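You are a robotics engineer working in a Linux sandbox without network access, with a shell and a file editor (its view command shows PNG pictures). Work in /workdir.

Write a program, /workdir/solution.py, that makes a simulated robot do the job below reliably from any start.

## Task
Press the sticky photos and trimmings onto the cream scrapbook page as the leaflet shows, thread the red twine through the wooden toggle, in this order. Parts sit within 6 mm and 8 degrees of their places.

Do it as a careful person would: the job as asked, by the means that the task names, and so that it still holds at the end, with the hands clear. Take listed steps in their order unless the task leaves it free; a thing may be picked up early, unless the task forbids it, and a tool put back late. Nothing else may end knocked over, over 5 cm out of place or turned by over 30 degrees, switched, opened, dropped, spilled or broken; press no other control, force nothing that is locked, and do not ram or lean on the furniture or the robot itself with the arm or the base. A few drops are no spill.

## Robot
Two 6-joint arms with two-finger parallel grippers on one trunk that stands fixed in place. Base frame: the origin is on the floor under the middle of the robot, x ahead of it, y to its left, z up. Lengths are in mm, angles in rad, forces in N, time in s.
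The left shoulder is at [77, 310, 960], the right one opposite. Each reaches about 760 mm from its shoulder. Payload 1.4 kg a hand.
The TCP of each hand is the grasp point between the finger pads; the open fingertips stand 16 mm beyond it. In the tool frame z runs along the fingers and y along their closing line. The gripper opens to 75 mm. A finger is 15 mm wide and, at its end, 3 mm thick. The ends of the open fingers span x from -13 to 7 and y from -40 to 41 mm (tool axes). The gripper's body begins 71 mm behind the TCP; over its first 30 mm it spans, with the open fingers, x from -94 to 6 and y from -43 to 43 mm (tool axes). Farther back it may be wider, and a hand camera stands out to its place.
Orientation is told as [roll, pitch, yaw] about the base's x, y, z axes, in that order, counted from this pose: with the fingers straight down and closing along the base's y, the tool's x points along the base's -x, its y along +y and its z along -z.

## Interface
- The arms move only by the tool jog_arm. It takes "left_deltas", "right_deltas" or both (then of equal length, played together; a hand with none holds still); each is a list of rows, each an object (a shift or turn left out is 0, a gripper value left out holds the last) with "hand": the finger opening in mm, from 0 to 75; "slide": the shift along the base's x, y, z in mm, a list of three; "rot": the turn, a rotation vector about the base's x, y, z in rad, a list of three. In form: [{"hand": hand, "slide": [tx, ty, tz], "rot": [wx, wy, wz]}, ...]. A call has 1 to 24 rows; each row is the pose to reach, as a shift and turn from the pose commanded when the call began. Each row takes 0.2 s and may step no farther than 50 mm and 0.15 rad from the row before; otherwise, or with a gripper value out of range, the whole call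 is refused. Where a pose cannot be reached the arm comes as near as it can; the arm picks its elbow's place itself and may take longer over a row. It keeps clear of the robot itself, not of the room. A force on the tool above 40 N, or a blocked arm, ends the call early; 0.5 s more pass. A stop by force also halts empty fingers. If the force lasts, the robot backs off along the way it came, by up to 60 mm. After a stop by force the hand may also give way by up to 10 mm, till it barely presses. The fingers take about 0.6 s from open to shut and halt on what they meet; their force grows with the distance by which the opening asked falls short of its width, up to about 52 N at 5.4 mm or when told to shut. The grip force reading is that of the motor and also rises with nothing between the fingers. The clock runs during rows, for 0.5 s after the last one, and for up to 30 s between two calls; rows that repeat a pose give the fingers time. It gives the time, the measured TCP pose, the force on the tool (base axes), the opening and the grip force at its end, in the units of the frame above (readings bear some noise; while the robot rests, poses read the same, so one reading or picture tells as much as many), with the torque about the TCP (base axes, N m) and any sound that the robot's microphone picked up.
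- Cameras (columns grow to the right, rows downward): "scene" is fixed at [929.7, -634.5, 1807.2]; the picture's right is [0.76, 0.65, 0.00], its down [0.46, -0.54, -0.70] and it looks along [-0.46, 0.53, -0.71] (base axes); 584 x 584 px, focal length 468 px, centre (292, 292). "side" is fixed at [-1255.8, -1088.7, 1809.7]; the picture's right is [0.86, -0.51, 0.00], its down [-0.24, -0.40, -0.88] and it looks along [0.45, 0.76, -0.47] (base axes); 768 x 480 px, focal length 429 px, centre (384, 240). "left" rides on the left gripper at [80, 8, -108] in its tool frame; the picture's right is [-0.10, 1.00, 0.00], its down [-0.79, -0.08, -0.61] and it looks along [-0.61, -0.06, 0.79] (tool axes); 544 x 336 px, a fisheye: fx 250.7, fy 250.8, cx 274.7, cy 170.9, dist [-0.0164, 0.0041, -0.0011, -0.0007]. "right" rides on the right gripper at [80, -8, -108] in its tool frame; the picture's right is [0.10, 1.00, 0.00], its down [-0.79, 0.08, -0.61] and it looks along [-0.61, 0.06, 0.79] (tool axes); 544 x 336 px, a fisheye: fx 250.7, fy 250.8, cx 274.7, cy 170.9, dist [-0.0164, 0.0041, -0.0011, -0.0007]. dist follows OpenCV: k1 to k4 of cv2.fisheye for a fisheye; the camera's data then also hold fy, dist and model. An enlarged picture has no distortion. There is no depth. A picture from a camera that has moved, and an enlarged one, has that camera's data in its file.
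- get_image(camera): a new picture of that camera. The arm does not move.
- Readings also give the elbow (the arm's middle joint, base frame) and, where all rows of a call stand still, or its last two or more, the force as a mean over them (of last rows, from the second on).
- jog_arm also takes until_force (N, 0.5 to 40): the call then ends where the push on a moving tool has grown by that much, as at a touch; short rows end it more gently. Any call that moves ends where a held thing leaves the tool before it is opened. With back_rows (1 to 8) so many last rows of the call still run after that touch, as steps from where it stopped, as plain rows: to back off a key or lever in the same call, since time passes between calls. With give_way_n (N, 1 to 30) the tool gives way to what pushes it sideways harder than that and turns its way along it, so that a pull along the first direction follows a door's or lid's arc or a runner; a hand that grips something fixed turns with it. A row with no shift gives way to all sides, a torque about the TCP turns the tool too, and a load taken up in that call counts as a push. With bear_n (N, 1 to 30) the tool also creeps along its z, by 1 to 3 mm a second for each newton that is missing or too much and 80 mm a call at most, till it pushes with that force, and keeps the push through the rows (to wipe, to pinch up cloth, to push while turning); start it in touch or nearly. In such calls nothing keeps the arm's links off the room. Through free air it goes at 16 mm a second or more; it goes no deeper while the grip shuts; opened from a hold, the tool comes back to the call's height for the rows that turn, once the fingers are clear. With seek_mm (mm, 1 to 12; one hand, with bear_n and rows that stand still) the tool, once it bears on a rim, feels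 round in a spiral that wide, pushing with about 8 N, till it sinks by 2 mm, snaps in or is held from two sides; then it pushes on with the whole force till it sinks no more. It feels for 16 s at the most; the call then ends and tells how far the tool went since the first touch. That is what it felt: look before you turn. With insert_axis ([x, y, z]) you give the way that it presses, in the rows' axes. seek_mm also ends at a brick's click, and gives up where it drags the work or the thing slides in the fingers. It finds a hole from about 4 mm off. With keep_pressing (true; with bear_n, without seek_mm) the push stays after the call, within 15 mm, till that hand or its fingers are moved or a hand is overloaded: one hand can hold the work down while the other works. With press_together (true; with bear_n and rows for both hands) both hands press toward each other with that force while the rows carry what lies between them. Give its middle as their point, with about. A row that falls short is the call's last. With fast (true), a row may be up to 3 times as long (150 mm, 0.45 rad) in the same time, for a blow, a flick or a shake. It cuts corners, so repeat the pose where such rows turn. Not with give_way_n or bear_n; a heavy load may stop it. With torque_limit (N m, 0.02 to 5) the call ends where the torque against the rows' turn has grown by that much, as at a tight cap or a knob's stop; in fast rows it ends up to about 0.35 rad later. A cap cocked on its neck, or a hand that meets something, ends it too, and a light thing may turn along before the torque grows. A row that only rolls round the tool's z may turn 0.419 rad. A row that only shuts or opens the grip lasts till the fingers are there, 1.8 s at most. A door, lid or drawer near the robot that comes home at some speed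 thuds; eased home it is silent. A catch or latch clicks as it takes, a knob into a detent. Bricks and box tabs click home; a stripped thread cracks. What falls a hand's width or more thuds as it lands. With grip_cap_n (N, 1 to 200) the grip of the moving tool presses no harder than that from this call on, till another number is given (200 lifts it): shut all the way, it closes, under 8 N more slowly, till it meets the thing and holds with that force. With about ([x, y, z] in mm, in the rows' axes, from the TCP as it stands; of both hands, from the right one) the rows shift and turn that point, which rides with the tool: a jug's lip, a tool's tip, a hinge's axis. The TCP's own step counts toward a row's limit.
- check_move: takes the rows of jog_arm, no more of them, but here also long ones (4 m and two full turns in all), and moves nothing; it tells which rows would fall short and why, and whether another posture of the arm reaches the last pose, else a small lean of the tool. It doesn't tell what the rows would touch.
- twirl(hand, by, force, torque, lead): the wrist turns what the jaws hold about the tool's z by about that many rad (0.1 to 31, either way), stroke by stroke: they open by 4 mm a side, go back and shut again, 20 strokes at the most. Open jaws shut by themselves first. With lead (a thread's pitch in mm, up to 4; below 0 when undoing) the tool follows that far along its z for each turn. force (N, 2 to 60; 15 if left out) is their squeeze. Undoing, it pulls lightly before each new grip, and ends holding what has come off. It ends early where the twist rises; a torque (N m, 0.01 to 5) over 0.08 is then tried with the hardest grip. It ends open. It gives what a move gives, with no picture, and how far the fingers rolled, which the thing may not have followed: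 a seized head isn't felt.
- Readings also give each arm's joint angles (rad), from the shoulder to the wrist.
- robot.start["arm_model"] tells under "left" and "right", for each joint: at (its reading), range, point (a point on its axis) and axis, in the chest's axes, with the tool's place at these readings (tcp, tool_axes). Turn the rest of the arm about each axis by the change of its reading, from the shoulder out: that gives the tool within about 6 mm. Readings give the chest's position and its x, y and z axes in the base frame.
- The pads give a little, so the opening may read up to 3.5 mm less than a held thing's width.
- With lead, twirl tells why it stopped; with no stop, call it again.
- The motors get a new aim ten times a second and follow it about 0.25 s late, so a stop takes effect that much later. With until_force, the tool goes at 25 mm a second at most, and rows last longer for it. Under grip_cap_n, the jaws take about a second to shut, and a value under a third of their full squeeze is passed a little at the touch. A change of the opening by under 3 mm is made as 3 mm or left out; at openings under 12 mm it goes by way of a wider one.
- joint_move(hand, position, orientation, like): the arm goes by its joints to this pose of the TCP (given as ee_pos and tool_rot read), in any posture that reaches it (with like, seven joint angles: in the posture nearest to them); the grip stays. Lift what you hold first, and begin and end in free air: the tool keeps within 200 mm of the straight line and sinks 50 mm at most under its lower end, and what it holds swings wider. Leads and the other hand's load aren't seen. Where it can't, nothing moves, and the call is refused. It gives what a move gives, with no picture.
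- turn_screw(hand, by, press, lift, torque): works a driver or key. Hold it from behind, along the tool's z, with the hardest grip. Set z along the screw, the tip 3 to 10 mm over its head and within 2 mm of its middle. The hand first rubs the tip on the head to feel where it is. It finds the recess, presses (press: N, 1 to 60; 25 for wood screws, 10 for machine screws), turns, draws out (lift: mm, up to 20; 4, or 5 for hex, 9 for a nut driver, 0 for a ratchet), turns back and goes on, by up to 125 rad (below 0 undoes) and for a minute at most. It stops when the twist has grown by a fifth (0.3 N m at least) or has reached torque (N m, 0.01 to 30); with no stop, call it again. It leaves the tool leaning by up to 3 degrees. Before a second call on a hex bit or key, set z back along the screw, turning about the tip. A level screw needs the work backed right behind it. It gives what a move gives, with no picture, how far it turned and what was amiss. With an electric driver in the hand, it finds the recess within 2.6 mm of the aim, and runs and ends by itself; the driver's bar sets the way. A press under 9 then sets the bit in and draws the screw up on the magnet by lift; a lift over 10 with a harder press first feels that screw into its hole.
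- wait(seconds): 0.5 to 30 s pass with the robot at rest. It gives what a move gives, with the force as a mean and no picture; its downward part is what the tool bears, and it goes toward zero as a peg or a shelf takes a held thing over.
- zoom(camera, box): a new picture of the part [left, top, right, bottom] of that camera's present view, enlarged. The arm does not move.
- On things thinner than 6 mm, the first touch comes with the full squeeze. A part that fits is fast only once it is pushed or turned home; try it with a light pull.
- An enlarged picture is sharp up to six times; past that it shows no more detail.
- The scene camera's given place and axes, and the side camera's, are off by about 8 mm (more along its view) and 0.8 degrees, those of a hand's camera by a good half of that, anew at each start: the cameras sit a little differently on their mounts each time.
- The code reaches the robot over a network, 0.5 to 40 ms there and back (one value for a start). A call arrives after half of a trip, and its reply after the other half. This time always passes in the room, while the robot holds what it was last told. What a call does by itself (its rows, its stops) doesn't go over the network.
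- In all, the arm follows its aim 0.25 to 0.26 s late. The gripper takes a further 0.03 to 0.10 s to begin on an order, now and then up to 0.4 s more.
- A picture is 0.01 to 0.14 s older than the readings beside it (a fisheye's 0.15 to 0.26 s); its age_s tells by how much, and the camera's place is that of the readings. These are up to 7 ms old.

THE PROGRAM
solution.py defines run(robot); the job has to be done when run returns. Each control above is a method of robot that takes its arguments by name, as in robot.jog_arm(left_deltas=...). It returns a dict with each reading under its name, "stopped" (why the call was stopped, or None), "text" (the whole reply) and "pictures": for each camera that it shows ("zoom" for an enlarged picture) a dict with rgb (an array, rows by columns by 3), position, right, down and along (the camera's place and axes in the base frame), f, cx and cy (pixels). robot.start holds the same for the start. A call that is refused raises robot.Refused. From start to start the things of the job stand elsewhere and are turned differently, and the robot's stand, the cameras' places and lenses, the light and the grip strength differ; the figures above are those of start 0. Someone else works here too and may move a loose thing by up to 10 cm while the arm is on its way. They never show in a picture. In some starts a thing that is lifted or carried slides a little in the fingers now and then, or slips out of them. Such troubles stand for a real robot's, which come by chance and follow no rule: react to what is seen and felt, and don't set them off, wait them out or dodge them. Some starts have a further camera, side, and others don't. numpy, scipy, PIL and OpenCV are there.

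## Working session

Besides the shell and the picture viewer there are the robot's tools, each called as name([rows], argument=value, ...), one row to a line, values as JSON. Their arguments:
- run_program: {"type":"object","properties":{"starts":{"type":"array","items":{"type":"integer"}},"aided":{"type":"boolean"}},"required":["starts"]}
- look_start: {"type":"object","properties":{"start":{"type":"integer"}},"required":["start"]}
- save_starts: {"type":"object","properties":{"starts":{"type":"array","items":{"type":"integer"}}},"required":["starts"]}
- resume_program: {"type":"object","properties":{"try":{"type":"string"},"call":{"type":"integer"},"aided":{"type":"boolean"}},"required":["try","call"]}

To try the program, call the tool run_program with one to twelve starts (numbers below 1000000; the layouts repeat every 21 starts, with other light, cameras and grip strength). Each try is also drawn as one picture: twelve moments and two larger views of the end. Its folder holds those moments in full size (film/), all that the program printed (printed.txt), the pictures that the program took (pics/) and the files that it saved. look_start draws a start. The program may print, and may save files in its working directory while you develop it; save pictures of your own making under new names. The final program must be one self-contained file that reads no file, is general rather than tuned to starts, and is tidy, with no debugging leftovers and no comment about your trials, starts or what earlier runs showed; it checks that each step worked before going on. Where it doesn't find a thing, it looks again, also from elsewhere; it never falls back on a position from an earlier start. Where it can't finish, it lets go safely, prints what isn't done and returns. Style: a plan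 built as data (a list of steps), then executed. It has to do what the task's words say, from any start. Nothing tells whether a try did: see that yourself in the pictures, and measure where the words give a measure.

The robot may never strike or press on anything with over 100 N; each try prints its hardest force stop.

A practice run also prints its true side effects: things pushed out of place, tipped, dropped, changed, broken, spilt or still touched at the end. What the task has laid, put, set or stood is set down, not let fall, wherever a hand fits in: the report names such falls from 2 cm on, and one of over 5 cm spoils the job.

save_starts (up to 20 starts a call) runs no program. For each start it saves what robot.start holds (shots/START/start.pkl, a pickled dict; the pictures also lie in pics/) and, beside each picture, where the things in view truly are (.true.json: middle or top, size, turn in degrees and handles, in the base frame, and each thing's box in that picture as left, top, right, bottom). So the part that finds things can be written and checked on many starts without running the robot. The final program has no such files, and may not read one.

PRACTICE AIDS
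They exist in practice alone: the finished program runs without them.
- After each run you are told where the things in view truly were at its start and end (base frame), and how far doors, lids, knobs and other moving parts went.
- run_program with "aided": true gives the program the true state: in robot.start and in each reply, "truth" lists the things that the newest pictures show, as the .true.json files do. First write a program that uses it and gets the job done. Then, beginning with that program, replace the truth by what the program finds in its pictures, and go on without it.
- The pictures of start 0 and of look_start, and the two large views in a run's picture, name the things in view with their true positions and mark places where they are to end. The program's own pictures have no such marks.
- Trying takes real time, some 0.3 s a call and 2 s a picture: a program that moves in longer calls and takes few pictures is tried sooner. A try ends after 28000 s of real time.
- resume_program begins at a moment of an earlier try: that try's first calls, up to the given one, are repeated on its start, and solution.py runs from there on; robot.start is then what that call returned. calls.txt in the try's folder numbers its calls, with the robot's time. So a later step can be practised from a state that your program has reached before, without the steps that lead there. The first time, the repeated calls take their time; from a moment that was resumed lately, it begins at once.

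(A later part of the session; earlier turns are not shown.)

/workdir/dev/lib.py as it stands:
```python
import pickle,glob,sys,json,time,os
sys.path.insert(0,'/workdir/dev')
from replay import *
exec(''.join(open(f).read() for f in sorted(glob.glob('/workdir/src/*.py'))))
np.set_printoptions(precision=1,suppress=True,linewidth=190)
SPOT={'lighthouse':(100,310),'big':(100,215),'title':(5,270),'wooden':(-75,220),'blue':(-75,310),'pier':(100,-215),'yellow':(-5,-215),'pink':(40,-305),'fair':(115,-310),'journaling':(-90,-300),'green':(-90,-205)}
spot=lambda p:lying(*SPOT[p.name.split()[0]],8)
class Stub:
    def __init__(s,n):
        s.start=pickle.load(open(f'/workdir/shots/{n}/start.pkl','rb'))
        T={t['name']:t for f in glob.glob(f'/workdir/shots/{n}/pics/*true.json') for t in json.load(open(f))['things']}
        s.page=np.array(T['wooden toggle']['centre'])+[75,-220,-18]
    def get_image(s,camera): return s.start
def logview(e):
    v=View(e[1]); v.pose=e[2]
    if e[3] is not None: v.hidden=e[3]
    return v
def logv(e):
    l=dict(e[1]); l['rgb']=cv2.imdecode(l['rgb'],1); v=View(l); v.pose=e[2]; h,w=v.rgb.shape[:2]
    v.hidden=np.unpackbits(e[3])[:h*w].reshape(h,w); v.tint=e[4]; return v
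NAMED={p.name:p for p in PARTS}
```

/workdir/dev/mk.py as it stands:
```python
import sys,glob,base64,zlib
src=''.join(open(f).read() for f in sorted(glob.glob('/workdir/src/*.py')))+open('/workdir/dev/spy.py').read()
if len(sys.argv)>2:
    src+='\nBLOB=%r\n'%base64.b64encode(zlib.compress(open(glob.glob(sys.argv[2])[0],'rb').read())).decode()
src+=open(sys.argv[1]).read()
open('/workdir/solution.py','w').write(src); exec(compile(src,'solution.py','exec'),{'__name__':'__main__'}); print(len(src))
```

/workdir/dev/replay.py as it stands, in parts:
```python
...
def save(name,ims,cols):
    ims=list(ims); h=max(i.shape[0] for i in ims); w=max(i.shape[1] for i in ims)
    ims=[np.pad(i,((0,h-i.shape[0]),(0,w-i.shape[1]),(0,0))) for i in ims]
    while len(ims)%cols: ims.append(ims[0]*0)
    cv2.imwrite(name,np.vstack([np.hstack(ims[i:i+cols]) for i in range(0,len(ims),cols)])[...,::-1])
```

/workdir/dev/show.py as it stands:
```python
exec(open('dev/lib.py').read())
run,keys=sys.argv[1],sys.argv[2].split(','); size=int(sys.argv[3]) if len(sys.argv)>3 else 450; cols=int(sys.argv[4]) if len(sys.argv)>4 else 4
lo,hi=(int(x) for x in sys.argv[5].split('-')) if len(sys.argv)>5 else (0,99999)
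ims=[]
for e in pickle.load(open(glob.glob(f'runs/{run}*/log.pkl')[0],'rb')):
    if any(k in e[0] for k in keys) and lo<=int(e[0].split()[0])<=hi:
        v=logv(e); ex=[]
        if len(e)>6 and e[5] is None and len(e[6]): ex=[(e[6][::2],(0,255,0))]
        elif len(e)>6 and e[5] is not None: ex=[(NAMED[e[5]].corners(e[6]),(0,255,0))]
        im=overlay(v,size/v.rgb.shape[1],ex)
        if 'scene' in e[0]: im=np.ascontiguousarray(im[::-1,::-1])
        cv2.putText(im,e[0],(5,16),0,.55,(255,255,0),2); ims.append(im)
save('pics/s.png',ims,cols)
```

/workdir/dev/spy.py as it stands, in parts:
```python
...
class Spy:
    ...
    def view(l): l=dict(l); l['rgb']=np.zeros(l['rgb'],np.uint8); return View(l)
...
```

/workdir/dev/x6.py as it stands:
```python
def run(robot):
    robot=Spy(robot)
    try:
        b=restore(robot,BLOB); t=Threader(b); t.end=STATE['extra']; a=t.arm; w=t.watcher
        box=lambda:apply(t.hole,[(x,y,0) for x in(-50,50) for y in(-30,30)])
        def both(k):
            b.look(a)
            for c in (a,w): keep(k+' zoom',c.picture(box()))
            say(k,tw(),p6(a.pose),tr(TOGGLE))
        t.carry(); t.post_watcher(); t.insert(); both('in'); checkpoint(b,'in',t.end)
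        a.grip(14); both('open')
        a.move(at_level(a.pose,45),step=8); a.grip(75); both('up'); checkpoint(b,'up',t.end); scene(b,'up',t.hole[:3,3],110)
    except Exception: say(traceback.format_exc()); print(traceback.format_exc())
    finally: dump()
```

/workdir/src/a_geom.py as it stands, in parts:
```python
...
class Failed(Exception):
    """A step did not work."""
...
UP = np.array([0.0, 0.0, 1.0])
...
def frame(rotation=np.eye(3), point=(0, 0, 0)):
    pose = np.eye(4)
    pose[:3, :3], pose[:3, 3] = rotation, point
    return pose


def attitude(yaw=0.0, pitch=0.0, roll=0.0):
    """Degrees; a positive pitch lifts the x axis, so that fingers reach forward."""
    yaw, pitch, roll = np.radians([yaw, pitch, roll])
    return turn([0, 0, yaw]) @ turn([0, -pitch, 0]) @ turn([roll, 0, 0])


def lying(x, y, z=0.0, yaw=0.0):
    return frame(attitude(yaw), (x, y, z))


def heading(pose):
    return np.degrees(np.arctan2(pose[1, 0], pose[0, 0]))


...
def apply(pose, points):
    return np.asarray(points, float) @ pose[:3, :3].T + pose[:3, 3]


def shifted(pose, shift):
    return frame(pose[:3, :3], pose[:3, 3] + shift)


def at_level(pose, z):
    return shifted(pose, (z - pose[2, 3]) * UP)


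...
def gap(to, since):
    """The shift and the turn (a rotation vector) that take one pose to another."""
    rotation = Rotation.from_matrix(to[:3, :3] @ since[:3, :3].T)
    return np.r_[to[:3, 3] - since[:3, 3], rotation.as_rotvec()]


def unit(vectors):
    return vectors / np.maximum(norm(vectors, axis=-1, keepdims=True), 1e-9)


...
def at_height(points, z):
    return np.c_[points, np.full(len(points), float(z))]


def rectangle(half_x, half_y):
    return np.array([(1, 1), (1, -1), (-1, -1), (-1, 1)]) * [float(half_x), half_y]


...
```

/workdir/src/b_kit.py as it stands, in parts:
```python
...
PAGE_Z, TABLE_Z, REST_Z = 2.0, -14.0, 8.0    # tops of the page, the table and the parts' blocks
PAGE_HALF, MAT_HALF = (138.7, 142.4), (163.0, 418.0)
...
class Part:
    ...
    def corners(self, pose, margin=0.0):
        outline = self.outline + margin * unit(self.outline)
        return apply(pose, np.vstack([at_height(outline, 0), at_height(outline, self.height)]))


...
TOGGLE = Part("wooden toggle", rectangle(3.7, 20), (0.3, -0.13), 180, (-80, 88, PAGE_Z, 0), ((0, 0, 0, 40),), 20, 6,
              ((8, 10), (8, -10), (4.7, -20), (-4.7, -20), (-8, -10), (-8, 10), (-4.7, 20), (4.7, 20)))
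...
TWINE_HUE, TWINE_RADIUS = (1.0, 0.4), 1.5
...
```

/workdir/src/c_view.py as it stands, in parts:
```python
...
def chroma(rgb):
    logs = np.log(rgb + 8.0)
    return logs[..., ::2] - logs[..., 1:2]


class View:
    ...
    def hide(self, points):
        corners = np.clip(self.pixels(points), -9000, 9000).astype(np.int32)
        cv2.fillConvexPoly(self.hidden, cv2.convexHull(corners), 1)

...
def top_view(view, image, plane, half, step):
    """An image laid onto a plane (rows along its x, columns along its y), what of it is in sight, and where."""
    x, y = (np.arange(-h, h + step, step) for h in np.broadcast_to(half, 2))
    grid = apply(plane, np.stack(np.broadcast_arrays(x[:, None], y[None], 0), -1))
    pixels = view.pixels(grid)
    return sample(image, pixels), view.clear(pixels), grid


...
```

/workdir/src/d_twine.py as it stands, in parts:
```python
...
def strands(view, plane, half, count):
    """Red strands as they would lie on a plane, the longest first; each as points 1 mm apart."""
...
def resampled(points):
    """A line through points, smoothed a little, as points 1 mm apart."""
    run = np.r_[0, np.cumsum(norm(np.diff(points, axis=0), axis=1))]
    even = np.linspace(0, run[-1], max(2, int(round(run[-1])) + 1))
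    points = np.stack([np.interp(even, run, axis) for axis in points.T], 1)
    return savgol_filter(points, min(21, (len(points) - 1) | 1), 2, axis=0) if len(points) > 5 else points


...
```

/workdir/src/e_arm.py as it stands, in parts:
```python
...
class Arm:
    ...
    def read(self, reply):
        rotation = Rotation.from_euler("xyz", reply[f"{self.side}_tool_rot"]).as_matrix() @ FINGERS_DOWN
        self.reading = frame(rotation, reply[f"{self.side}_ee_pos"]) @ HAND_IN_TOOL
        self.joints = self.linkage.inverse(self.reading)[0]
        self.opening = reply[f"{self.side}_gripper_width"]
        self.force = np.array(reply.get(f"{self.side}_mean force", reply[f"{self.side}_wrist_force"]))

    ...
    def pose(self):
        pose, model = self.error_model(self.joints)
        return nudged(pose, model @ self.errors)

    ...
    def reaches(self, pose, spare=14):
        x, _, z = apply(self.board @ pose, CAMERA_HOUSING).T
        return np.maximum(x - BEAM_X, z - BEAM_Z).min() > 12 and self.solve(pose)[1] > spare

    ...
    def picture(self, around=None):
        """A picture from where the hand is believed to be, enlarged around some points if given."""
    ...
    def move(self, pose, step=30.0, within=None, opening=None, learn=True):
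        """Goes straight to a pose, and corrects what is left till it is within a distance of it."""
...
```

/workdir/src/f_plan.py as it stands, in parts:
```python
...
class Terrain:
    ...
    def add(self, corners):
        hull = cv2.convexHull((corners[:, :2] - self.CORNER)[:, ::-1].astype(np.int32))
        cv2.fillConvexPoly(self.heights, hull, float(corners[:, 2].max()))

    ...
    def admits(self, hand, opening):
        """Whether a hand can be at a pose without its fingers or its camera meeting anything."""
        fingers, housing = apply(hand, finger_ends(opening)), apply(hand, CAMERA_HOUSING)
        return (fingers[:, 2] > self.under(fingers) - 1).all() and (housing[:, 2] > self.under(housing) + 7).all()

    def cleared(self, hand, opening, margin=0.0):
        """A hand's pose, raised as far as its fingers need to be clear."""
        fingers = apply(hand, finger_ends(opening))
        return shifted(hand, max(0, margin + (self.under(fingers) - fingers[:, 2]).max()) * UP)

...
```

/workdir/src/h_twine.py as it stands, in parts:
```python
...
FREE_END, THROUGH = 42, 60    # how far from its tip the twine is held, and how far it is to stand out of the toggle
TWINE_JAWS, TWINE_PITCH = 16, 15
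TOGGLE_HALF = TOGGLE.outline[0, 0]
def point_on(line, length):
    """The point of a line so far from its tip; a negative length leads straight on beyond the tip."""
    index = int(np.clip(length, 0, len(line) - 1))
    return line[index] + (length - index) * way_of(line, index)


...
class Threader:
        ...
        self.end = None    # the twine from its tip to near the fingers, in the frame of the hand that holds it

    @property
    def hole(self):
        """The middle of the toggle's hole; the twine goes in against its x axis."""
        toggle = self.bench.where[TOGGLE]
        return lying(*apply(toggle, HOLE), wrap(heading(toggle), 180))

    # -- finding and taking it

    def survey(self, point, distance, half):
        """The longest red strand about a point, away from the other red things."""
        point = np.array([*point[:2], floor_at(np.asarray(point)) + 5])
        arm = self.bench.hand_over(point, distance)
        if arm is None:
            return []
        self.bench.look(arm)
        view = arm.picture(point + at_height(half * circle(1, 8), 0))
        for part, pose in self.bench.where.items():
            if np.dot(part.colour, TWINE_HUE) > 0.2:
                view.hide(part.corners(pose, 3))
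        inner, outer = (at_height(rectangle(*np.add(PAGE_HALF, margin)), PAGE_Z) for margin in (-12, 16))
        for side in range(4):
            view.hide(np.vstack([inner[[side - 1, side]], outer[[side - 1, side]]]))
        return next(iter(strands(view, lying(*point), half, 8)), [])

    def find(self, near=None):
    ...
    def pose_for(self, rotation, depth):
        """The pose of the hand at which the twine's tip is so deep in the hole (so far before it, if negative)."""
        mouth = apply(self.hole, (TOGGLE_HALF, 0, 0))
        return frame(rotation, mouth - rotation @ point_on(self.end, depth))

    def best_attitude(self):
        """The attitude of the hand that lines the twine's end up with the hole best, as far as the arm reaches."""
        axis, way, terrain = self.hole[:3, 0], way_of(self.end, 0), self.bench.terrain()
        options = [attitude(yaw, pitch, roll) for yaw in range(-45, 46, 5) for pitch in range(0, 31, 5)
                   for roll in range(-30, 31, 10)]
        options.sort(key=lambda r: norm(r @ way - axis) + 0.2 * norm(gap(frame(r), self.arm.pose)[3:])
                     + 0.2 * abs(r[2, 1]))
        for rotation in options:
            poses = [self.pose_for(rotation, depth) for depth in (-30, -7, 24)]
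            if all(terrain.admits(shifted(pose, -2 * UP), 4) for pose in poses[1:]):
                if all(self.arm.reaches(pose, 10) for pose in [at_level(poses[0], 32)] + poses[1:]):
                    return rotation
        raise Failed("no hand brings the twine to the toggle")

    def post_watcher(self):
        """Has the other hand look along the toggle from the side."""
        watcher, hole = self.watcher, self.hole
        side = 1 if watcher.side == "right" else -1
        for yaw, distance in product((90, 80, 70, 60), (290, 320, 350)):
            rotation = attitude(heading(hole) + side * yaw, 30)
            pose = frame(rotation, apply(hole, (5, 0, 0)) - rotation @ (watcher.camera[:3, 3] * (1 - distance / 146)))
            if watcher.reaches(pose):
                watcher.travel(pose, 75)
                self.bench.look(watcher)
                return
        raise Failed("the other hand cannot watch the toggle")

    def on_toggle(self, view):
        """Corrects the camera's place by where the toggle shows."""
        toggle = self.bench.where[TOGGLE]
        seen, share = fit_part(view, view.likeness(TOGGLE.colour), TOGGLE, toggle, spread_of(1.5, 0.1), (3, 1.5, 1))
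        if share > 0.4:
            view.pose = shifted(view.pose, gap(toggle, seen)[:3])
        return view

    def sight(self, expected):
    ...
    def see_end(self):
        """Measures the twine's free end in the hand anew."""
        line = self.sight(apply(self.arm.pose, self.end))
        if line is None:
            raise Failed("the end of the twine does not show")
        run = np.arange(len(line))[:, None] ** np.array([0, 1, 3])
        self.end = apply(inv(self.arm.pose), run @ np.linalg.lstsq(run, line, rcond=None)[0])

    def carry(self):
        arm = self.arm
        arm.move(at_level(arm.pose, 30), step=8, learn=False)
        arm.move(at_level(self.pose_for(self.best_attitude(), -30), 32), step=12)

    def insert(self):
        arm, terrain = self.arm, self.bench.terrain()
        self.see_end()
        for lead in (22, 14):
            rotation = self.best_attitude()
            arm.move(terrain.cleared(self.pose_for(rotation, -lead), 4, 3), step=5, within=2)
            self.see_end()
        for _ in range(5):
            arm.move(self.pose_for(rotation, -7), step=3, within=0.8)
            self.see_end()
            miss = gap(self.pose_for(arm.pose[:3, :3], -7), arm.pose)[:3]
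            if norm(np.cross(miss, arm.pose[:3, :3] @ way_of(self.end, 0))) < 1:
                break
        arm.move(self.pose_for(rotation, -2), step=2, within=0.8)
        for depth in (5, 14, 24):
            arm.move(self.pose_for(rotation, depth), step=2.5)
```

resume_program(try="025_start4", call=176, aided=true)

```text
start 4: the program ran to its end; ended at 215 s after 10 calls; force stops 0; side effects: sp twine is still touched; picture: runs/027_start4/film.png
truly, at the start (base frame, mm): big wheel photo middle [595.0, 95.0, 766.0], turned -90.0 degrees; pier photo middle [595.0, -335.0, 766.0], turned -90.0 degrees; lighthouse photo middle [595.0, 190.0, 766.0], turned -90.0 degrees; title banner middle [500.0, 150.0, 766.0], turned -90.0 degrees; journaling tag middle [405.0, -420.0, 766.0], turned -90.0 degrees; fair ticket middle [610.0, -430.0, 766.0], turned -90.0 degrees; pink heart middle [534.0, -425.0, 766.0], turned -90.0 degrees; yellow star middle [492.0, -335.0, 766.0], turned -90.0 degrees; stitched green button middle [405.0, -325.0, 766.0], turned -90.0 degrees; stitched blue button middle [420.0, 190.0, 766.0], turned -90.0 degrees; wooden toggle middle [420.0, 100.0, 772.0], turned -90.0 degrees; red twine middle [612.0, 362.0, 745.0]; scrapbook page middle [495.0, -120.0, 755.0], turned -90.0 degrees; black project board middle [495.0, -120.0, 751.0], turned -90.0 degrees
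truly, at the end (base frame, mm): big wheel photo middle [511.0, -30.0, 759.0], turned -84.0 degrees; pier photo middle [595.0, -335.0, 766.0], turned -90.0 degrees; lighthouse photo middle [595.0, 190.0, 766.0], turned -90.0 degrees; title banner middle [500.0, 150.0, 766.0], turned -90.0 degrees; journaling tag middle [405.0, -420.0, 766.0], turned -90.0 degrees; fair ticket middle [610.0, -430.0, 766.0], turned -90.0 degrees; pink heart middle [534.0, -425.0, 766.0], turned -90.0 degrees; yellow star middle [492.0, -335.0, 766.0], turned -90.0 degrees; stitched green button middle [405.0, -325.0, 766.0], turned -90.0 degrees; stitched blue button middle [420.0, 190.0, 766.0], turned -90.0 degrees; wooden toggle middle [413.0, -32.0, 766.0], turned -90.0 degrees; red twine middle [509.0, 29.0, 767.0]; scrapbook page middle [495.0, -120.0, 755.0], turned -90.0 degrees; black project board middle [495.0, -120.0, 751.0], turned -90.0 degrees; page leaflet middle [855.0, -76.0, 873.0], turned -109.0 degrees
Traceback (most recent call last):
  File "solution.py", line 1567, in run
    t.carry(); t.post_watcher(); t.insert(); both('in'); checkpoint(b,'in',t.end)
                                 ~~~~~~~~^^
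  File "solution.py", line 1451, in insert
    rotation = self.best_attitude()
  File "solution.py", line 1501, in g
    r=f(*a,**k); after(r,*a,**k); return r
  File "solution.py", line 1405, in best_attitude
    raise Failed("no hand brings the twine to the toggle")
<run_path>.Failed: no hand brings the twine to the toggle
```

```bash
cd /workdir; cat runs/027_start4/trace.txt | cut -c1-220 | head -12; python dev/show.py 027 there,watch,end 600 3
```

```text
   1   200   att [  0.  -5. -20.]
   9   214    reg [ 0.1  0.5 -0.2]
  10   214    reg [ 0.5 -0.3 -0.8]
  10   214   end (11, array([-30.6,  97.1,  34.5, -25.9,  97.2,  35.5, -21. ,  97.2,  36. ])) exp [-48.   93.9  31.7 -15.6  94.6  36. ]
  10   214   see [-7.2 93.2 28.9  0.  19.8] tip in hand [-22.8   1.2   8.5] way [99.8 -1.8  5.5] tip in hole [51.2  8.5 20.5]
  10   214 Traceback (most recent call last):
  File "solution.py", line 1567, in run
    t.carry(); t.post_watcher(); t.insert(); both('in'); checkpoint(b,'in',t.end)
                                 ~~~~~~~~^^
  File "solution.py", line 1451, in insert
    rotation = self.best_attitude()
  File "solution.py", line 1501, in g
```

View /workdir/pics/s.png

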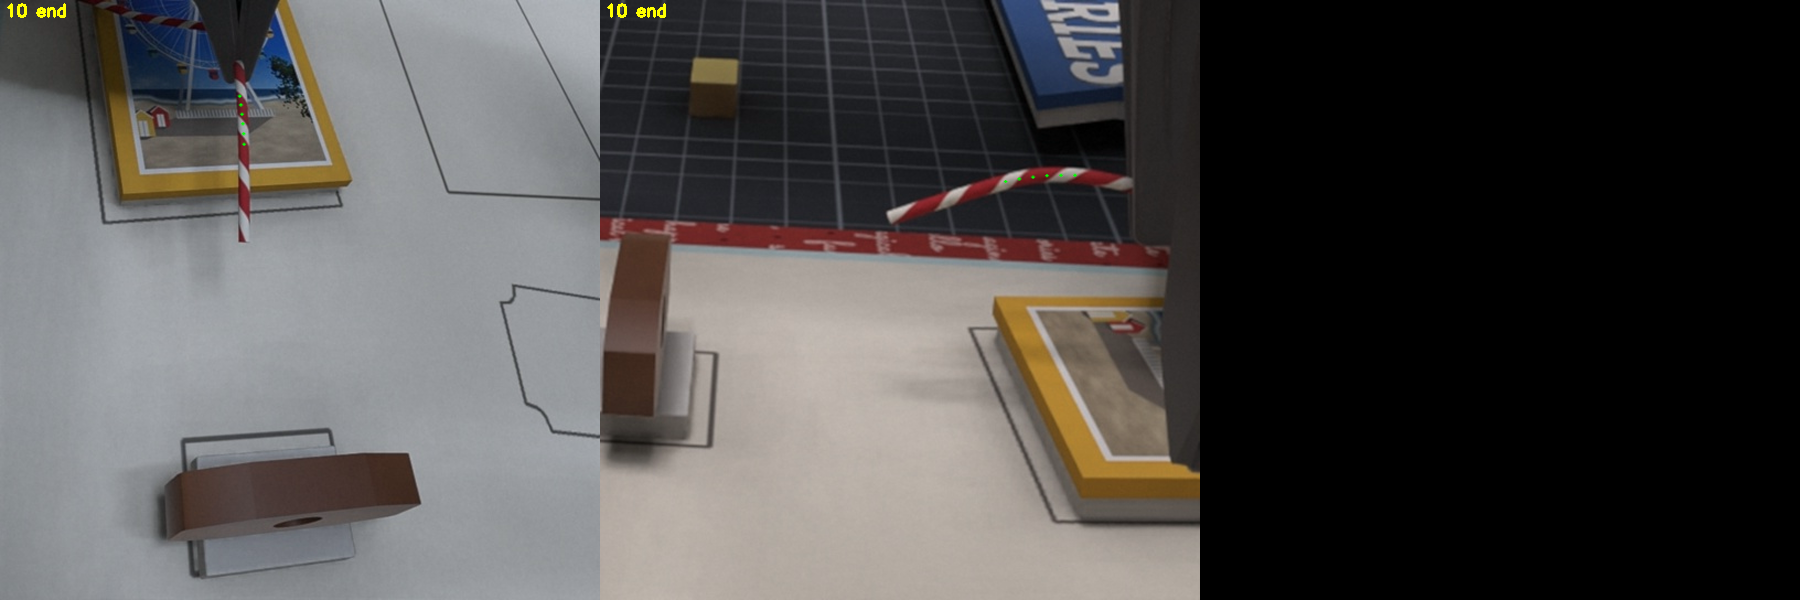

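```bash
cd /workdir && cat > dev/t24.py <<'E'
exec(open('dev/lib.py').read())
ims=[]
for run in('026_start4','027_start4'):
  for e in pickle.load(open(f'runs/{run}/log.pkl','rb')):
    if 'end' in e[0]:
        v=logv(e); ex=resampled(np.array([(-48,94+5*(run[2]=='6'),33.),(-15,95+5*(run[2]=='6'),38)]))
        way = unit(ex[-1] - ex[0]); side = unit(np.cross(ex[0] - v.pose[:3, 3], way))
        plane = frame(np.c_[way, side, np.cross(way, side)], (ex[0] + ex[-1]) / 2)
        rgb,ins,g=top_view(v,v.smooth,plane,(41,30),.25)
        ch=chroma(rgb)-v.tint
        red=ch@TWINE_HUE; red2=np.minimum(ch[...,0],ch[...,0]+ch[...,1]*1.5)
        k=cv2.getStructuringElement(cv2.MORPH_ELLIPSE, (29, 29))
        th=lambda r:cv2.morphologyEx(cv2.GaussianBlur(r.clip(0).astype(np.float32),(0,0),2),cv2.MORPH_TOPHAT,k)
        g3=lambda a:np.dstack([np.clip(a*255,0,255).astype(np.uint8)]*3)
        ims+=[(rgb*(0.5+0.5*ins[...,None])).astype(np.uint8),g3(red),g3((th(red)-.1)/.25*ins),g3(ch[...,0]),g3(ch[...,1]+.5)]
        print([len(s) for s in strands(v,plane,(41,30),4)],np.median(ch[red>.6],0)*100,np.percentile(red,(97,99))*100)
save('pics/s.png',ims,10)
E
python dev/t24.py
```

```text
[29, 9, 6] [92.2 10.9] [10.7 68.3]
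[62, 34] [87.7  3.5] [76.9 91.4]
[29, 10] [91.6 11.2] [13.3 70.5]
[63, 60] [87.1  3.3] [74.5 90.9]
```

View /workdir/pics/s.png

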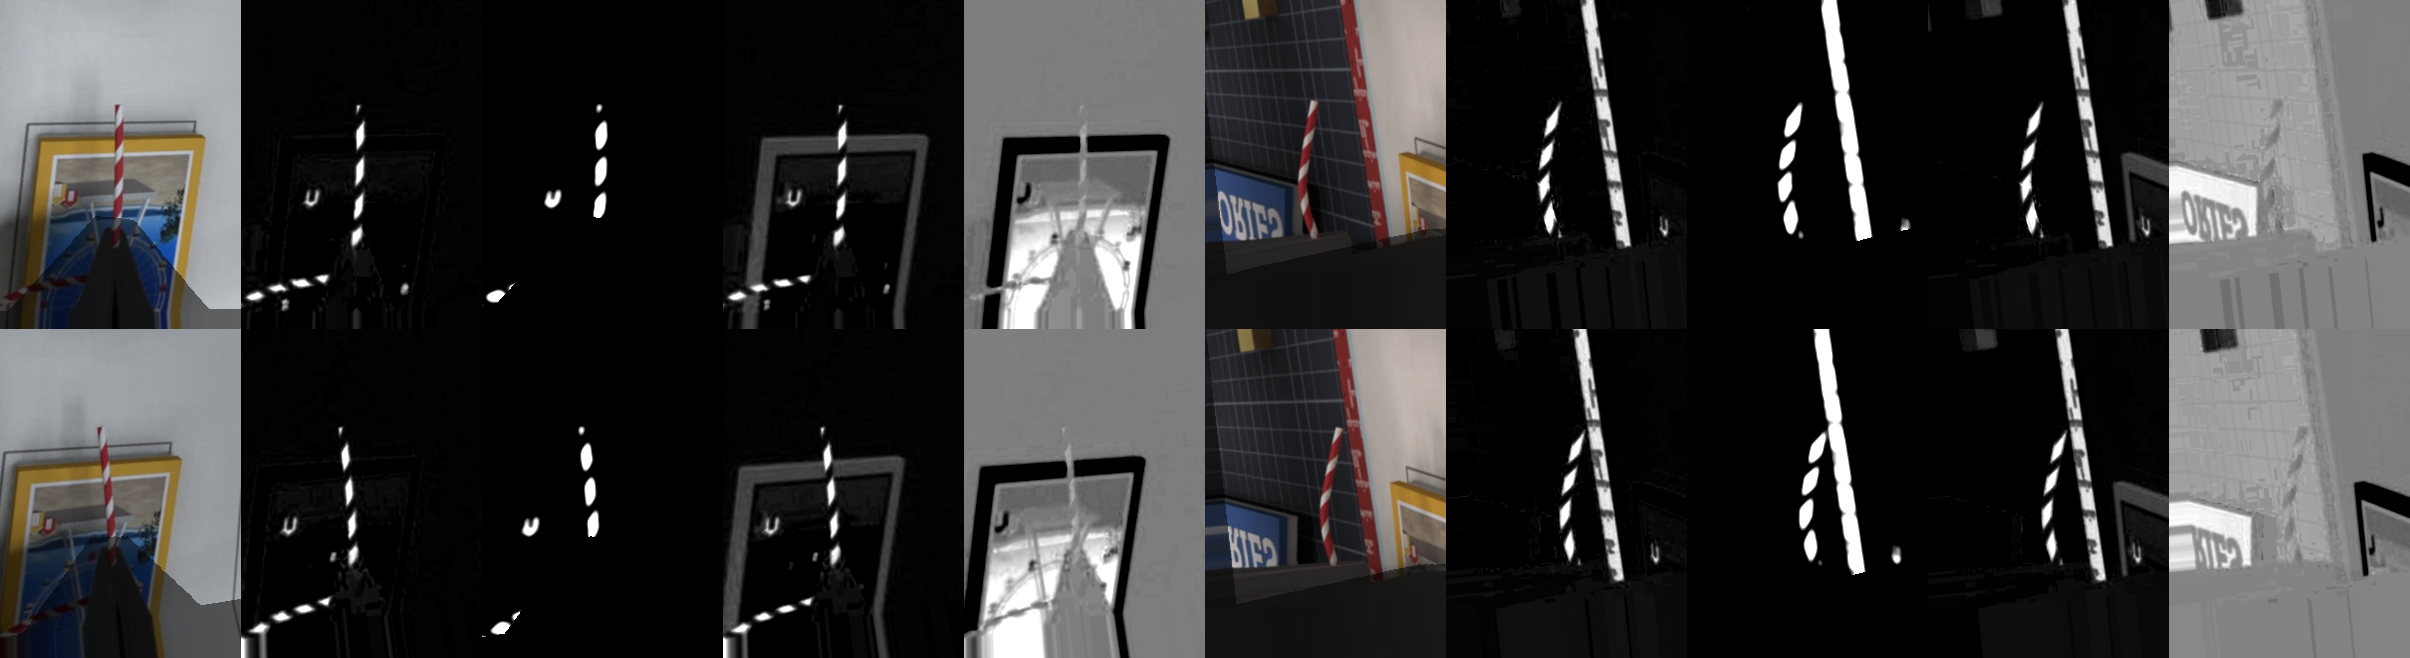

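```bash
cd /workdir && python - <<'E'
def sub(f,a,b):
    s=open(f).read(); assert s.count(a)==1,(f,a,s.count(a)); open(f,'w').write(s.replace(a,b))
f='src/h_twine.py'
sub(f,'''(290, 320, 350)):
            rotation = attitude(heading(hole) + side * yaw, 30)
            pose = frame(rotation, apply(hole, (5, 0, 0)) - rotation @ (watcher.camera[:3, 3] * (1 - distance / 146)))
''','''(320, 350)):
            rotation, camera = attitude(heading(hole) + side * yaw, 25), watcher.camera[:3, 3]
            pose = frame(rotation, hole[:3, 3] + rotation @ (distance * unit(camera) - camera))
''')
sub(f,'''            view.pose = shifted(view.pose, gap(toggle, seen)[:3])
''','''            view.pose = shifted(view.pose, gap(toggle, seen)[:3])
        view.hide(TOGGLE.corners(toggle @ np.diag([1.3, 1, 1, 1]), 1))
''')
sub(f,'''        if line is None:
            raise Failed("the end of the twine does not show")
        run = np.arange(len(line))[:, None] ** np.array([0, 1, 3])
        self.end = apply(inv(self.arm.pose), run @ np.linalg.lstsq(run, line, rcond=None)[0])
''','''        if line is None or len(line) < 18:
            raise Failed("the end of the twine does not show")
        run = np.arange(len(line))[:, None]
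        shapes, trust = run ** np.array([0, 1, 3]), np.clip(run / 6, 0.1, 1)
        self.end = apply(inv(self.arm.pose), shapes @ np.linalg.lstsq(trust * shapes, trust * line, rcond=None)[0])
''')
sub(f,'''at_level(arm.pose, 30), step=8''','''at_level(arm.pose, CARRY_Z), step=8''')
sub(f,'''-30), 32), step=12)''','''-30), CARRY_Z), step=12)''')
sub(f,'''at_level(poses[0], 32)''','''at_level(poses[0], CARRY_Z)''')
sub(f,'''TWINE_JAWS, TWINE_PITCH = 16, 15''','''TWINE_JAWS, TWINE_PITCH, CARRY_Z = 16, 15, 24''')
E
python dev/mk.py dev/x6.py 'runs/025_start4/cp_176*'
```

```text
106336
```

resume_program(try="025_start4", call=176, aided=true)

```text
start 4: the program ran to its end; ended at 230 s after 27 calls; force stops 0; side effects: sp twine is still touched; picture: runs/028_start4/film.png
truly, at the start (base frame, mm): big wheel photo middle [595.0, 95.0, 766.0], turned -90.0 degrees; pier photo middle [595.0, -335.0, 766.0], turned -90.0 degrees; lighthouse photo middle [595.0, 190.0, 766.0], turned -90.0 degrees; title banner middle [500.0, 150.0, 766.0], turned -90.0 degrees; journaling tag middle [405.0, -420.0, 766.0], turned -90.0 degrees; fair ticket middle [610.0, -430.0, 766.0], turned -90.0 degrees; pink heart middle [534.0, -425.0, 766.0], turned -90.0 degrees; yellow star middle [492.0, -335.0, 766.0], turned -90.0 degrees; stitched green button middle [405.0, -325.0, 766.0], turned -90.0 degrees; stitched blue button middle [420.0, 190.0, 766.0], turned -90.0 degrees; wooden toggle middle [420.0, 100.0, 772.0], turned -90.0 degrees; red twine middle [612.0, 362.0, 745.0]; scrapbook page middle [495.0, -120.0, 755.0], turned -90.0 degrees; black project board middle [495.0, -120.0, 751.0], turned -90.0 degrees
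truly, at the end (base frame, mm): big wheel photo middle [511.0, -30.0, 759.0], turned -84.0 degrees; pier photo middle [595.0, -335.0, 766.0], turned -90.0 degrees; lighthouse photo middle [597.0, 181.0, 765.0], turned -32.0 degrees; title banner middle [500.0, 150.0, 766.0], turned -90.0 degrees; journaling tag middle [405.0, -420.0, 766.0], turned -90.0 degrees; fair ticket middle [610.0, -430.0, 766.0], turned -90.0 degrees; pink heart middle [534.0, -425.0, 766.0], turned -90.0 degrees; yellow star middle [492.0, -335.0, 766.0], turned -90.0 degrees; stitched green button middle [405.0, -325.0, 766.0], turned -90.0 degrees; stitched blue button middle [420.0, 190.0, 766.0], turned -90.0 degrees; wooden toggle middle [413.0, -32.0, 766.0], turned -90.0 degrees; red twine middle [496.0, 28.0, 770.0]; scrapbook page middle [495.0, -120.0, 755.0], turned -90.0 degrees; black project board middle [495.0, -120.0, 751.0], turned -90.0 degrees; page leaflet middle [855.0, -76.0, 873.0], turned -109.0 degrees
Traceback (most recent call last):
  File "solution.py", line 1569, in run
    t.carry(); t.post_watcher(); t.insert(); both('in'); checkpoint(b,'in',t.end)
                                 ~~~~~~~~^^
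  File "solution.py", line 1455, in insert
    self.see_end()
    ~~~~~~~~~~~~^^
  File "solution.py", line 1503, in g
    r=f(*a,**k); after(r,*a,**k); return r
  File "solution.py", line 1439, in see_end
    raise Failed("the end of the twine does not show")
<run_path>.Failed: the end of the twine does not show
```

```bash
cd /workdir; cat runs/028_start4/trace.txt | cut -c1-220 | head -62; python dev/show.py 028 zoom,scene,end 360 5
```

```text
   1   200   att [  0.  -5. -20.]
   9   214    reg [ 0.1  0.5 -0.3]
  10   214    reg [ 0.6 -0.5 -0.9]
  10   214   end (28, array([-43.7,  97. ,  13.4, -33.4,  96.1,  23.1, -22.1,  97.3,  29.4])) exp [-48.9  94.5  24.3 -16.4  95.2  28.5]
  10   214   see [-7.9 93.6 21.6 -0.  19.8] tip in hand [-36.4   4.7  -4. ] way [ 76.4 -25.6  59.2] tip in hole [38.2  8.  -0.8]
  10   214   att [ 15.   0. -10.]
  26   230    reg [ 0.2  0.3 -0.2]
  27   230    reg [0. 0. 0.]
  27   230   end None exp [-60.5  89.2  31.6 -38.   93.5  45.9]
  27   230 Traceback (most recent call last):
  File "solution.py", line 1569, in run
    t.carry(); t.post_watcher(); t.insert(); both('in'); checkpoint(b,'in',t.end)
                                 ~~~~~~~~^^
  File "solution.py", line 1455, in insert
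    self.see_end()
    ~~~~~~~~~~~~^^
  File "solution.py", line 1503, in g
    r=f(*a,**k); after(r,*a,**k); return r
  File "solution.py", line 1439, in see_end
    raise Failed("the end of the twine does not show")
<run_path>.Failed: the end of the twine does not show
```

View /workdir/pics/s.png

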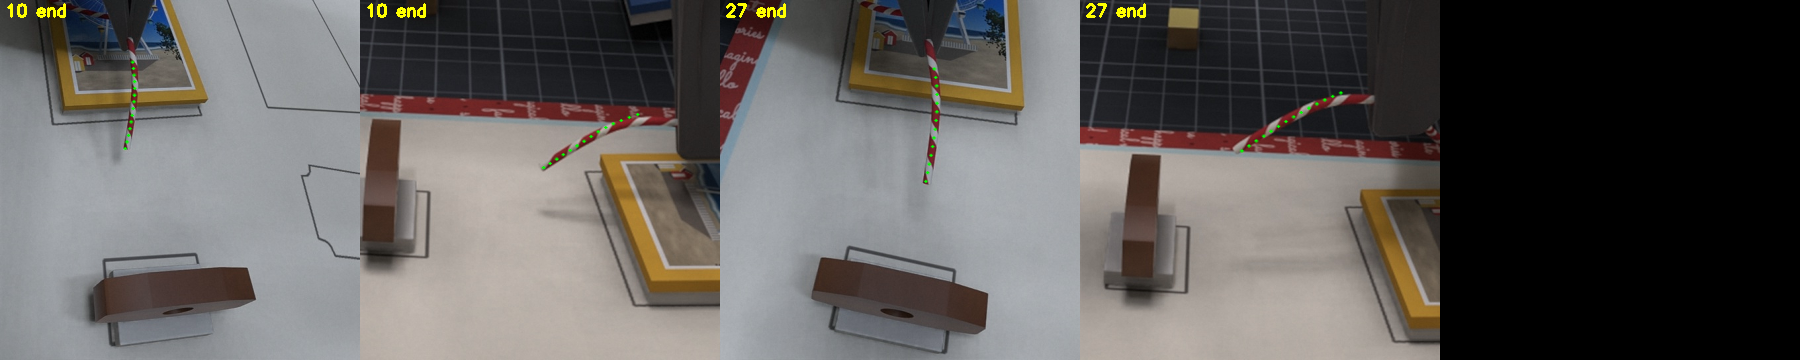

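```bash
cd /workdir && python - <<'E'
def sub(f,a,b):
    s=open(f).read(); assert s.count(a)==1,(f,a,s.count(a)); open(f,'w').write(s.replace(a,b))
f='src/h_twine.py'
sub(f,'''        for part, pose in self.bench.where.items():
            if np.dot(part.colour, TWINE_HUE) > 0.2:
                view.hide(part.corners(pose, 3))
        inner, outer = (at_height(rectangle(*np.add(PAGE_HALF, margin)), PAGE_Z) for margin in (-12, 16))
        for side in range(4):
            view.hide(np.vstack([inner[[side - 1, side]], outer[[side - 1, side]]]))
        return next(iter(strands(view, lying(*point), half, 8)), [])
''','''        return next(iter(strands(self.without_red(view, 3), lying(*point), half, 8)), [])
''')
sub(f,'''    # -- finding and taking it
''','''    def without_red(self, view, margin):
        """Hides the page's red border and the reddish parts in a picture."""
        for part, pose in self.bench.where.items():
            if np.dot(part.colour, TWINE_HUE) > 0.2:
                view.hide(part.corners(pose @ np.diag([1.25 if part is TOGGLE else 1, 1, 1, 1]), margin))
        inner, outer = (at_height(rectangle(*np.add(PAGE_HALF, out)), PAGE_Z) for out in (-margin, 14 + margin))
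        for side in range(4):
            view.hide(np.vstack([inner[[side - 1, side]], outer[[side - 1, side]]]))
        return view

    # -- finding and taking it
''')
sub(f,'''        view.hide(TOGGLE.corners(toggle @ np.diag([1.3, 1, 1, 1]), 1))
        return view
''','''        return self.without_red(view, 1.5)
''')
sub(f,'''        mouth = apply(self.hole, (TOGGLE_HALF, 0, 0))
        return frame(rotation, mouth - rotation @ point_on(self.end, depth))
''','''        mouth = apply(self.hole, (TOGGLE_HALF - min(depth, 0), 0, 0.3))
        return frame(rotation, mouth - rotation @ point_on(self.end, max(depth, 0)))
''')
sub(f,'''16, 15, 24''','''16, 20, 38''')
s=open(f).read()
s=s[:s.index('    def carry(self):')]+'''    def carry(self):
        arm = self.arm
        arm.move(at_level(arm.pose, CARRY_Z), step=8, learn=False)
        hand = self.bench.terrain().cleared(self.pose_for(self.best_attitude(), -24), 4, 8)
        arm.move(at_level(hand, CARRY_Z), step=12)
        arm.move(hand, step=6)

    def insert(self):
        arm, terrain = self.arm, self.bench.terrain()
        self.see_end()
        for lead in (20, 13):
            rotation = self.best_attitude()
            arm.move(terrain.cleared(self.pose_for(rotation, -lead), 4, 3), step=5, within=2)
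            self.see_end()
        for _ in range(5):
            arm.move(self.pose_for(rotation, -7), step=3, within=0.8)
            self.see_end()
            if norm(apply(inv(self.hole) @ arm.pose, self.end[0])[1:] - (0, 0.3)) < 1:
                break
        arm.move(self.pose_for(rotation, -2), step=2, within=0.8)
        for depth in (4, 14, 24):
            arm.move(terrain.cleared(self.pose_for(rotation, depth), 4, 2), step=2.5)
'''
s=s.replace('''            poses = [self.pose_for(rotation, depth) for depth in (-30, -7, 24)]
            if all(terrain.admits(shifted(pose, -2 * UP), 4) for pose in poses[1:]):
                if all(self.arm.reaches(pose, 10) for pose in [at_level(poses[0], CARRY_Z)] + poses[1:]):
                    return rotation
''','''            far, near = self.pose_for(rotation, -24), self.pose_for(rotation, -7)
            poses = far, at_level(far, CARRY_Z), near, self.pose_for(rotation, 24)
            if terrain.admits(shifted(near, -2 * UP), 4) and all(self.arm.reaches(pose, 10) for pose in poses):
                return rotation
''')
open(f,'w').write(s)
E
python dev/mk.py dev/x6.py 'runs/025_start4/cp_176*'
```

```text
106583
```

resume_program(try="025_start4", call=176, aided=true)

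```text
start 4: the program ran to its end; ended at 290 s after 108 calls; force stops 0; side effects: none; picture: runs/029_start4/film.png
truly, at the start (base frame, mm): big wheel photo middle [595.0, 95.0, 766.0], turned -90.0 degrees; pier photo middle [595.0, -335.0, 766.0], turned -90.0 degrees; lighthouse photo middle [595.0, 190.0, 766.0], turned -90.0 degrees; title banner middle [500.0, 150.0, 766.0], turned -90.0 degrees; journaling tag middle [405.0, -420.0, 766.0], turned -90.0 degrees; fair ticket middle [610.0, -430.0, 766.0], turned -90.0 degrees; pink heart middle [534.0, -425.0, 766.0], turned -90.0 degrees; yellow star middle [492.0, -335.0, 766.0], turned -90.0 degrees; stitched green button middle [405.0, -325.0, 766.0], turned -90.0 degrees; stitched blue button middle [420.0, 190.0, 766.0], turned -90.0 degrees; wooden toggle middle [420.0, 100.0, 772.0], turned -90.0 degrees; red twine middle [612.0, 362.0, 745.0]; scrapbook page middle [495.0, -120.0, 755.0], turned -90.0 degrees; black project board middle [495.0, -120.0, 751.0], turned -90.0 degrees
truly, at the end (base frame, mm): big wheel photo middle [511.0, -30.0, 759.0], turned -84.0 degrees; pier photo middle [595.0, -335.0, 766.0], turned -90.0 degrees; lighthouse photo middle [595.0, 190.0, 766.0], turned -90.0 degrees; title banner middle [500.0, 150.0, 766.0], turned -90.0 degrees; journaling tag middle [405.0, -420.0, 766.0], turned -90.0 degrees; fair ticket middle [610.0, -430.0, 766.0], turned -90.0 degrees; pink heart middle [534.0, -425.0, 766.0], turned -90.0 degrees; yellow star middle [492.0, -335.0, 766.0], turned -90.0 degrees; stitched green button middle [405.0, -325.0, 766.0], turned -90.0 degrees; wooden toggle middle [413.0, -32.0, 766.0], turned -90.0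 degrees; red twine middle [469.0, 10.0, 761.0]; scrapbook page middle [495.0, -120.0, 755.0], turned -90.0 degrees; black project board middle [495.0, -120.0, 751.0], turned -90.0 degrees; page leaflet middle [855.0, -76.0, 873.0], turned -109.0 degrees
```

```bash
cd /workdir; cat runs/029_start4/trace.txt | cut -c1-220 | head -62; python dev/show.py 029 zoom,scene,end 330 6
```

```text
   1   200   att [  0. -10. -10.]
  11   217    reg [-0.4  0.6  1.2]
  12   217    reg [ 0.6 -0.5 -0.9]
  12   217   end (28, array([-52.6,  93.6,  12.9, -40.2,  93.7,  19.8, -27.6,  94. ,  23.1])) exp [-54.8  91.7  16.7 -22.9  92.1  23.9]
  12   217   see [-13.9  91.9  17.   -0.1  13.7] tip in hand [-38.9   1.1   3. ] way [94.4 -4.9 32.7] tip in hole [29.2  4.9 -1. ]
  12   217   att [ -5.  -5. -20.]
  18   222    reg [ 0.2  0.4 -0.4]
  19   222    reg [0. 0. 0.]
  19   222   end (27, array([-59.6,  88.4,  13.6, -47.7,  87.7,  19.2, -34.8,  86.9,  21.8])) exp [-58.4  87.9  13.2 -32.5  87.1  20.9]
  19   222   see [-20.7  81.3  14.3  -5.2  20.5] tip in hand [-39.4   2.3   4. ] way [94.2 -8.6 32.4] tip in hole [22.2 -0.3 -0.2]
  19   222   att [ -5.  -5. -20.]
  25   227    reg [-0.   0.7  0.2]
  26   227    reg [0. 0. 0.]
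  26   227   end (27, array([-65.1,  90.7,  13.1, -53.1,  90. ,  18.4, -40.4,  89. ,  21. ])) exp [-66.1  89.1  13.8 -41.1  87.6  21.7]
  26   227   see [-26.3  83.7  13.6  -4.9  20.5] tip in hand [-39.2   2.4   4. ] way [94.5 -8.6 31.7] tip in hole [16.7  1.9 -0.8]
  40   239    reg [-0.3  0.2  0.2]
  41   239    reg [0. 0. 0.]
  41   239   end (27, array([-70.4,  87.7,  14.7, -58.8,  86.9,  20.1, -46.3,  85.8,  22.8])) exp [-70.9  88.4  14.6 -46.1  86.7  22.4]
  41   239   see [-31.6  81.   15.5  -5.1  20.7] tip in hand [-39.2   2.    3.7] way [94.4 -9.3 31.8] tip in hole [11.4 -1.1  0.9]
  49   245    reg [-0.6  1.   1.5]
  50   245    reg [0. 0. 0.]
  50   245   end (27, array([-72. ,  88.9,  13. , -60.1,  88. ,  18.7, -47.3,  86.9,  21.2])) exp [-71.7  88.9  14.1 -47.5  87.1  22. ]
  50   245   see [-33.4  82.   14.   -5.1  20.5] tip in hand [-39.2   2.3   3.6] way [94.2 -9.7 32. ] tip in hole [ 9.7  0.1 -0.7]
  64   257    reg [-0.3  0.2  0.3]
  65   257    reg [0. 0. 0.]
  65   257   end (27, array([-71.3,  88. ,  15.1, -59.8,  87.2,  20.5, -47.4,  86.3,  23.3])) exp [-71.2  88.5  14.7 -46.3  86.5  22.7]
  65   257   see [-32.4  81.5  16.3  -5.1  20.7] tip in hand [-39.4   2.    3.3] way [94.2 -9.4 32.3] tip in hole [10.4 -0.8  1.2]
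  70   261    reg [-0.3  0.2  0.4]
  71   261    reg [0. 0. 0.]
  71   261   end (27, array([-71. ,  87.7,  14.3, -59.2,  87. ,  20. , -46.4,  85.9,  22.7])) exp [-70.8  88.4  14.5 -46.7  86.7  22.5]
  71   261   see [-32.   81.3  15.7  -5.1  20.7] tip in hand [-39.5   1.9   3.2] way [94.1 -9.  32.7] tip in hole [10.8 -1.1  0.5]
  75   263    reg [-0.6  0.9  1.3]
  76   263    reg [0. 0. 0.]
  76   263   end (27, array([-71.9,  88.9,  12.7, -60. ,  88.1,  18.3, -47.2,  86.9,  21. ])) exp [-71.5  88.9  13.9 -46.7  87.2  22. ]
  76   263   see [-33.3  82.2  14.   -5.1  20.6] tip in hand [-39.1   2.3   3.3] way [94.3 -9.5 31.8] tip in hole [ 9.8  0.1 -1. ]
  95   281 in (array([-23., 132.,   7.]), np.float64(15.0), array([-100.,   92.,  -53.,   84.,   18.,  222.,   18.,  222.])) [-60.7  85.1   7.4  -5.4  21. ] [-82.  88.  12.   0.   0.]
 100   284 open (array([-26., 130.,   6.]), np.float64(13.0), array([-106.,   87.,  -57.,   88.,   17.,  218.,   17.,  218.])) [-60.8  84.9   7.6  -5.2  21. ] [-82.  88.  12.   0.   0.]
 107   290 up (array([-26., 130.,   7.]), np.float64(12.0), array([-106.,   87.,  -58.,   89.,   17.,  218.,   17.,  218.])) [-60.7  84.9  45.4  -5.2  21.1] [-82.  88.  12.   0.   0.]
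```

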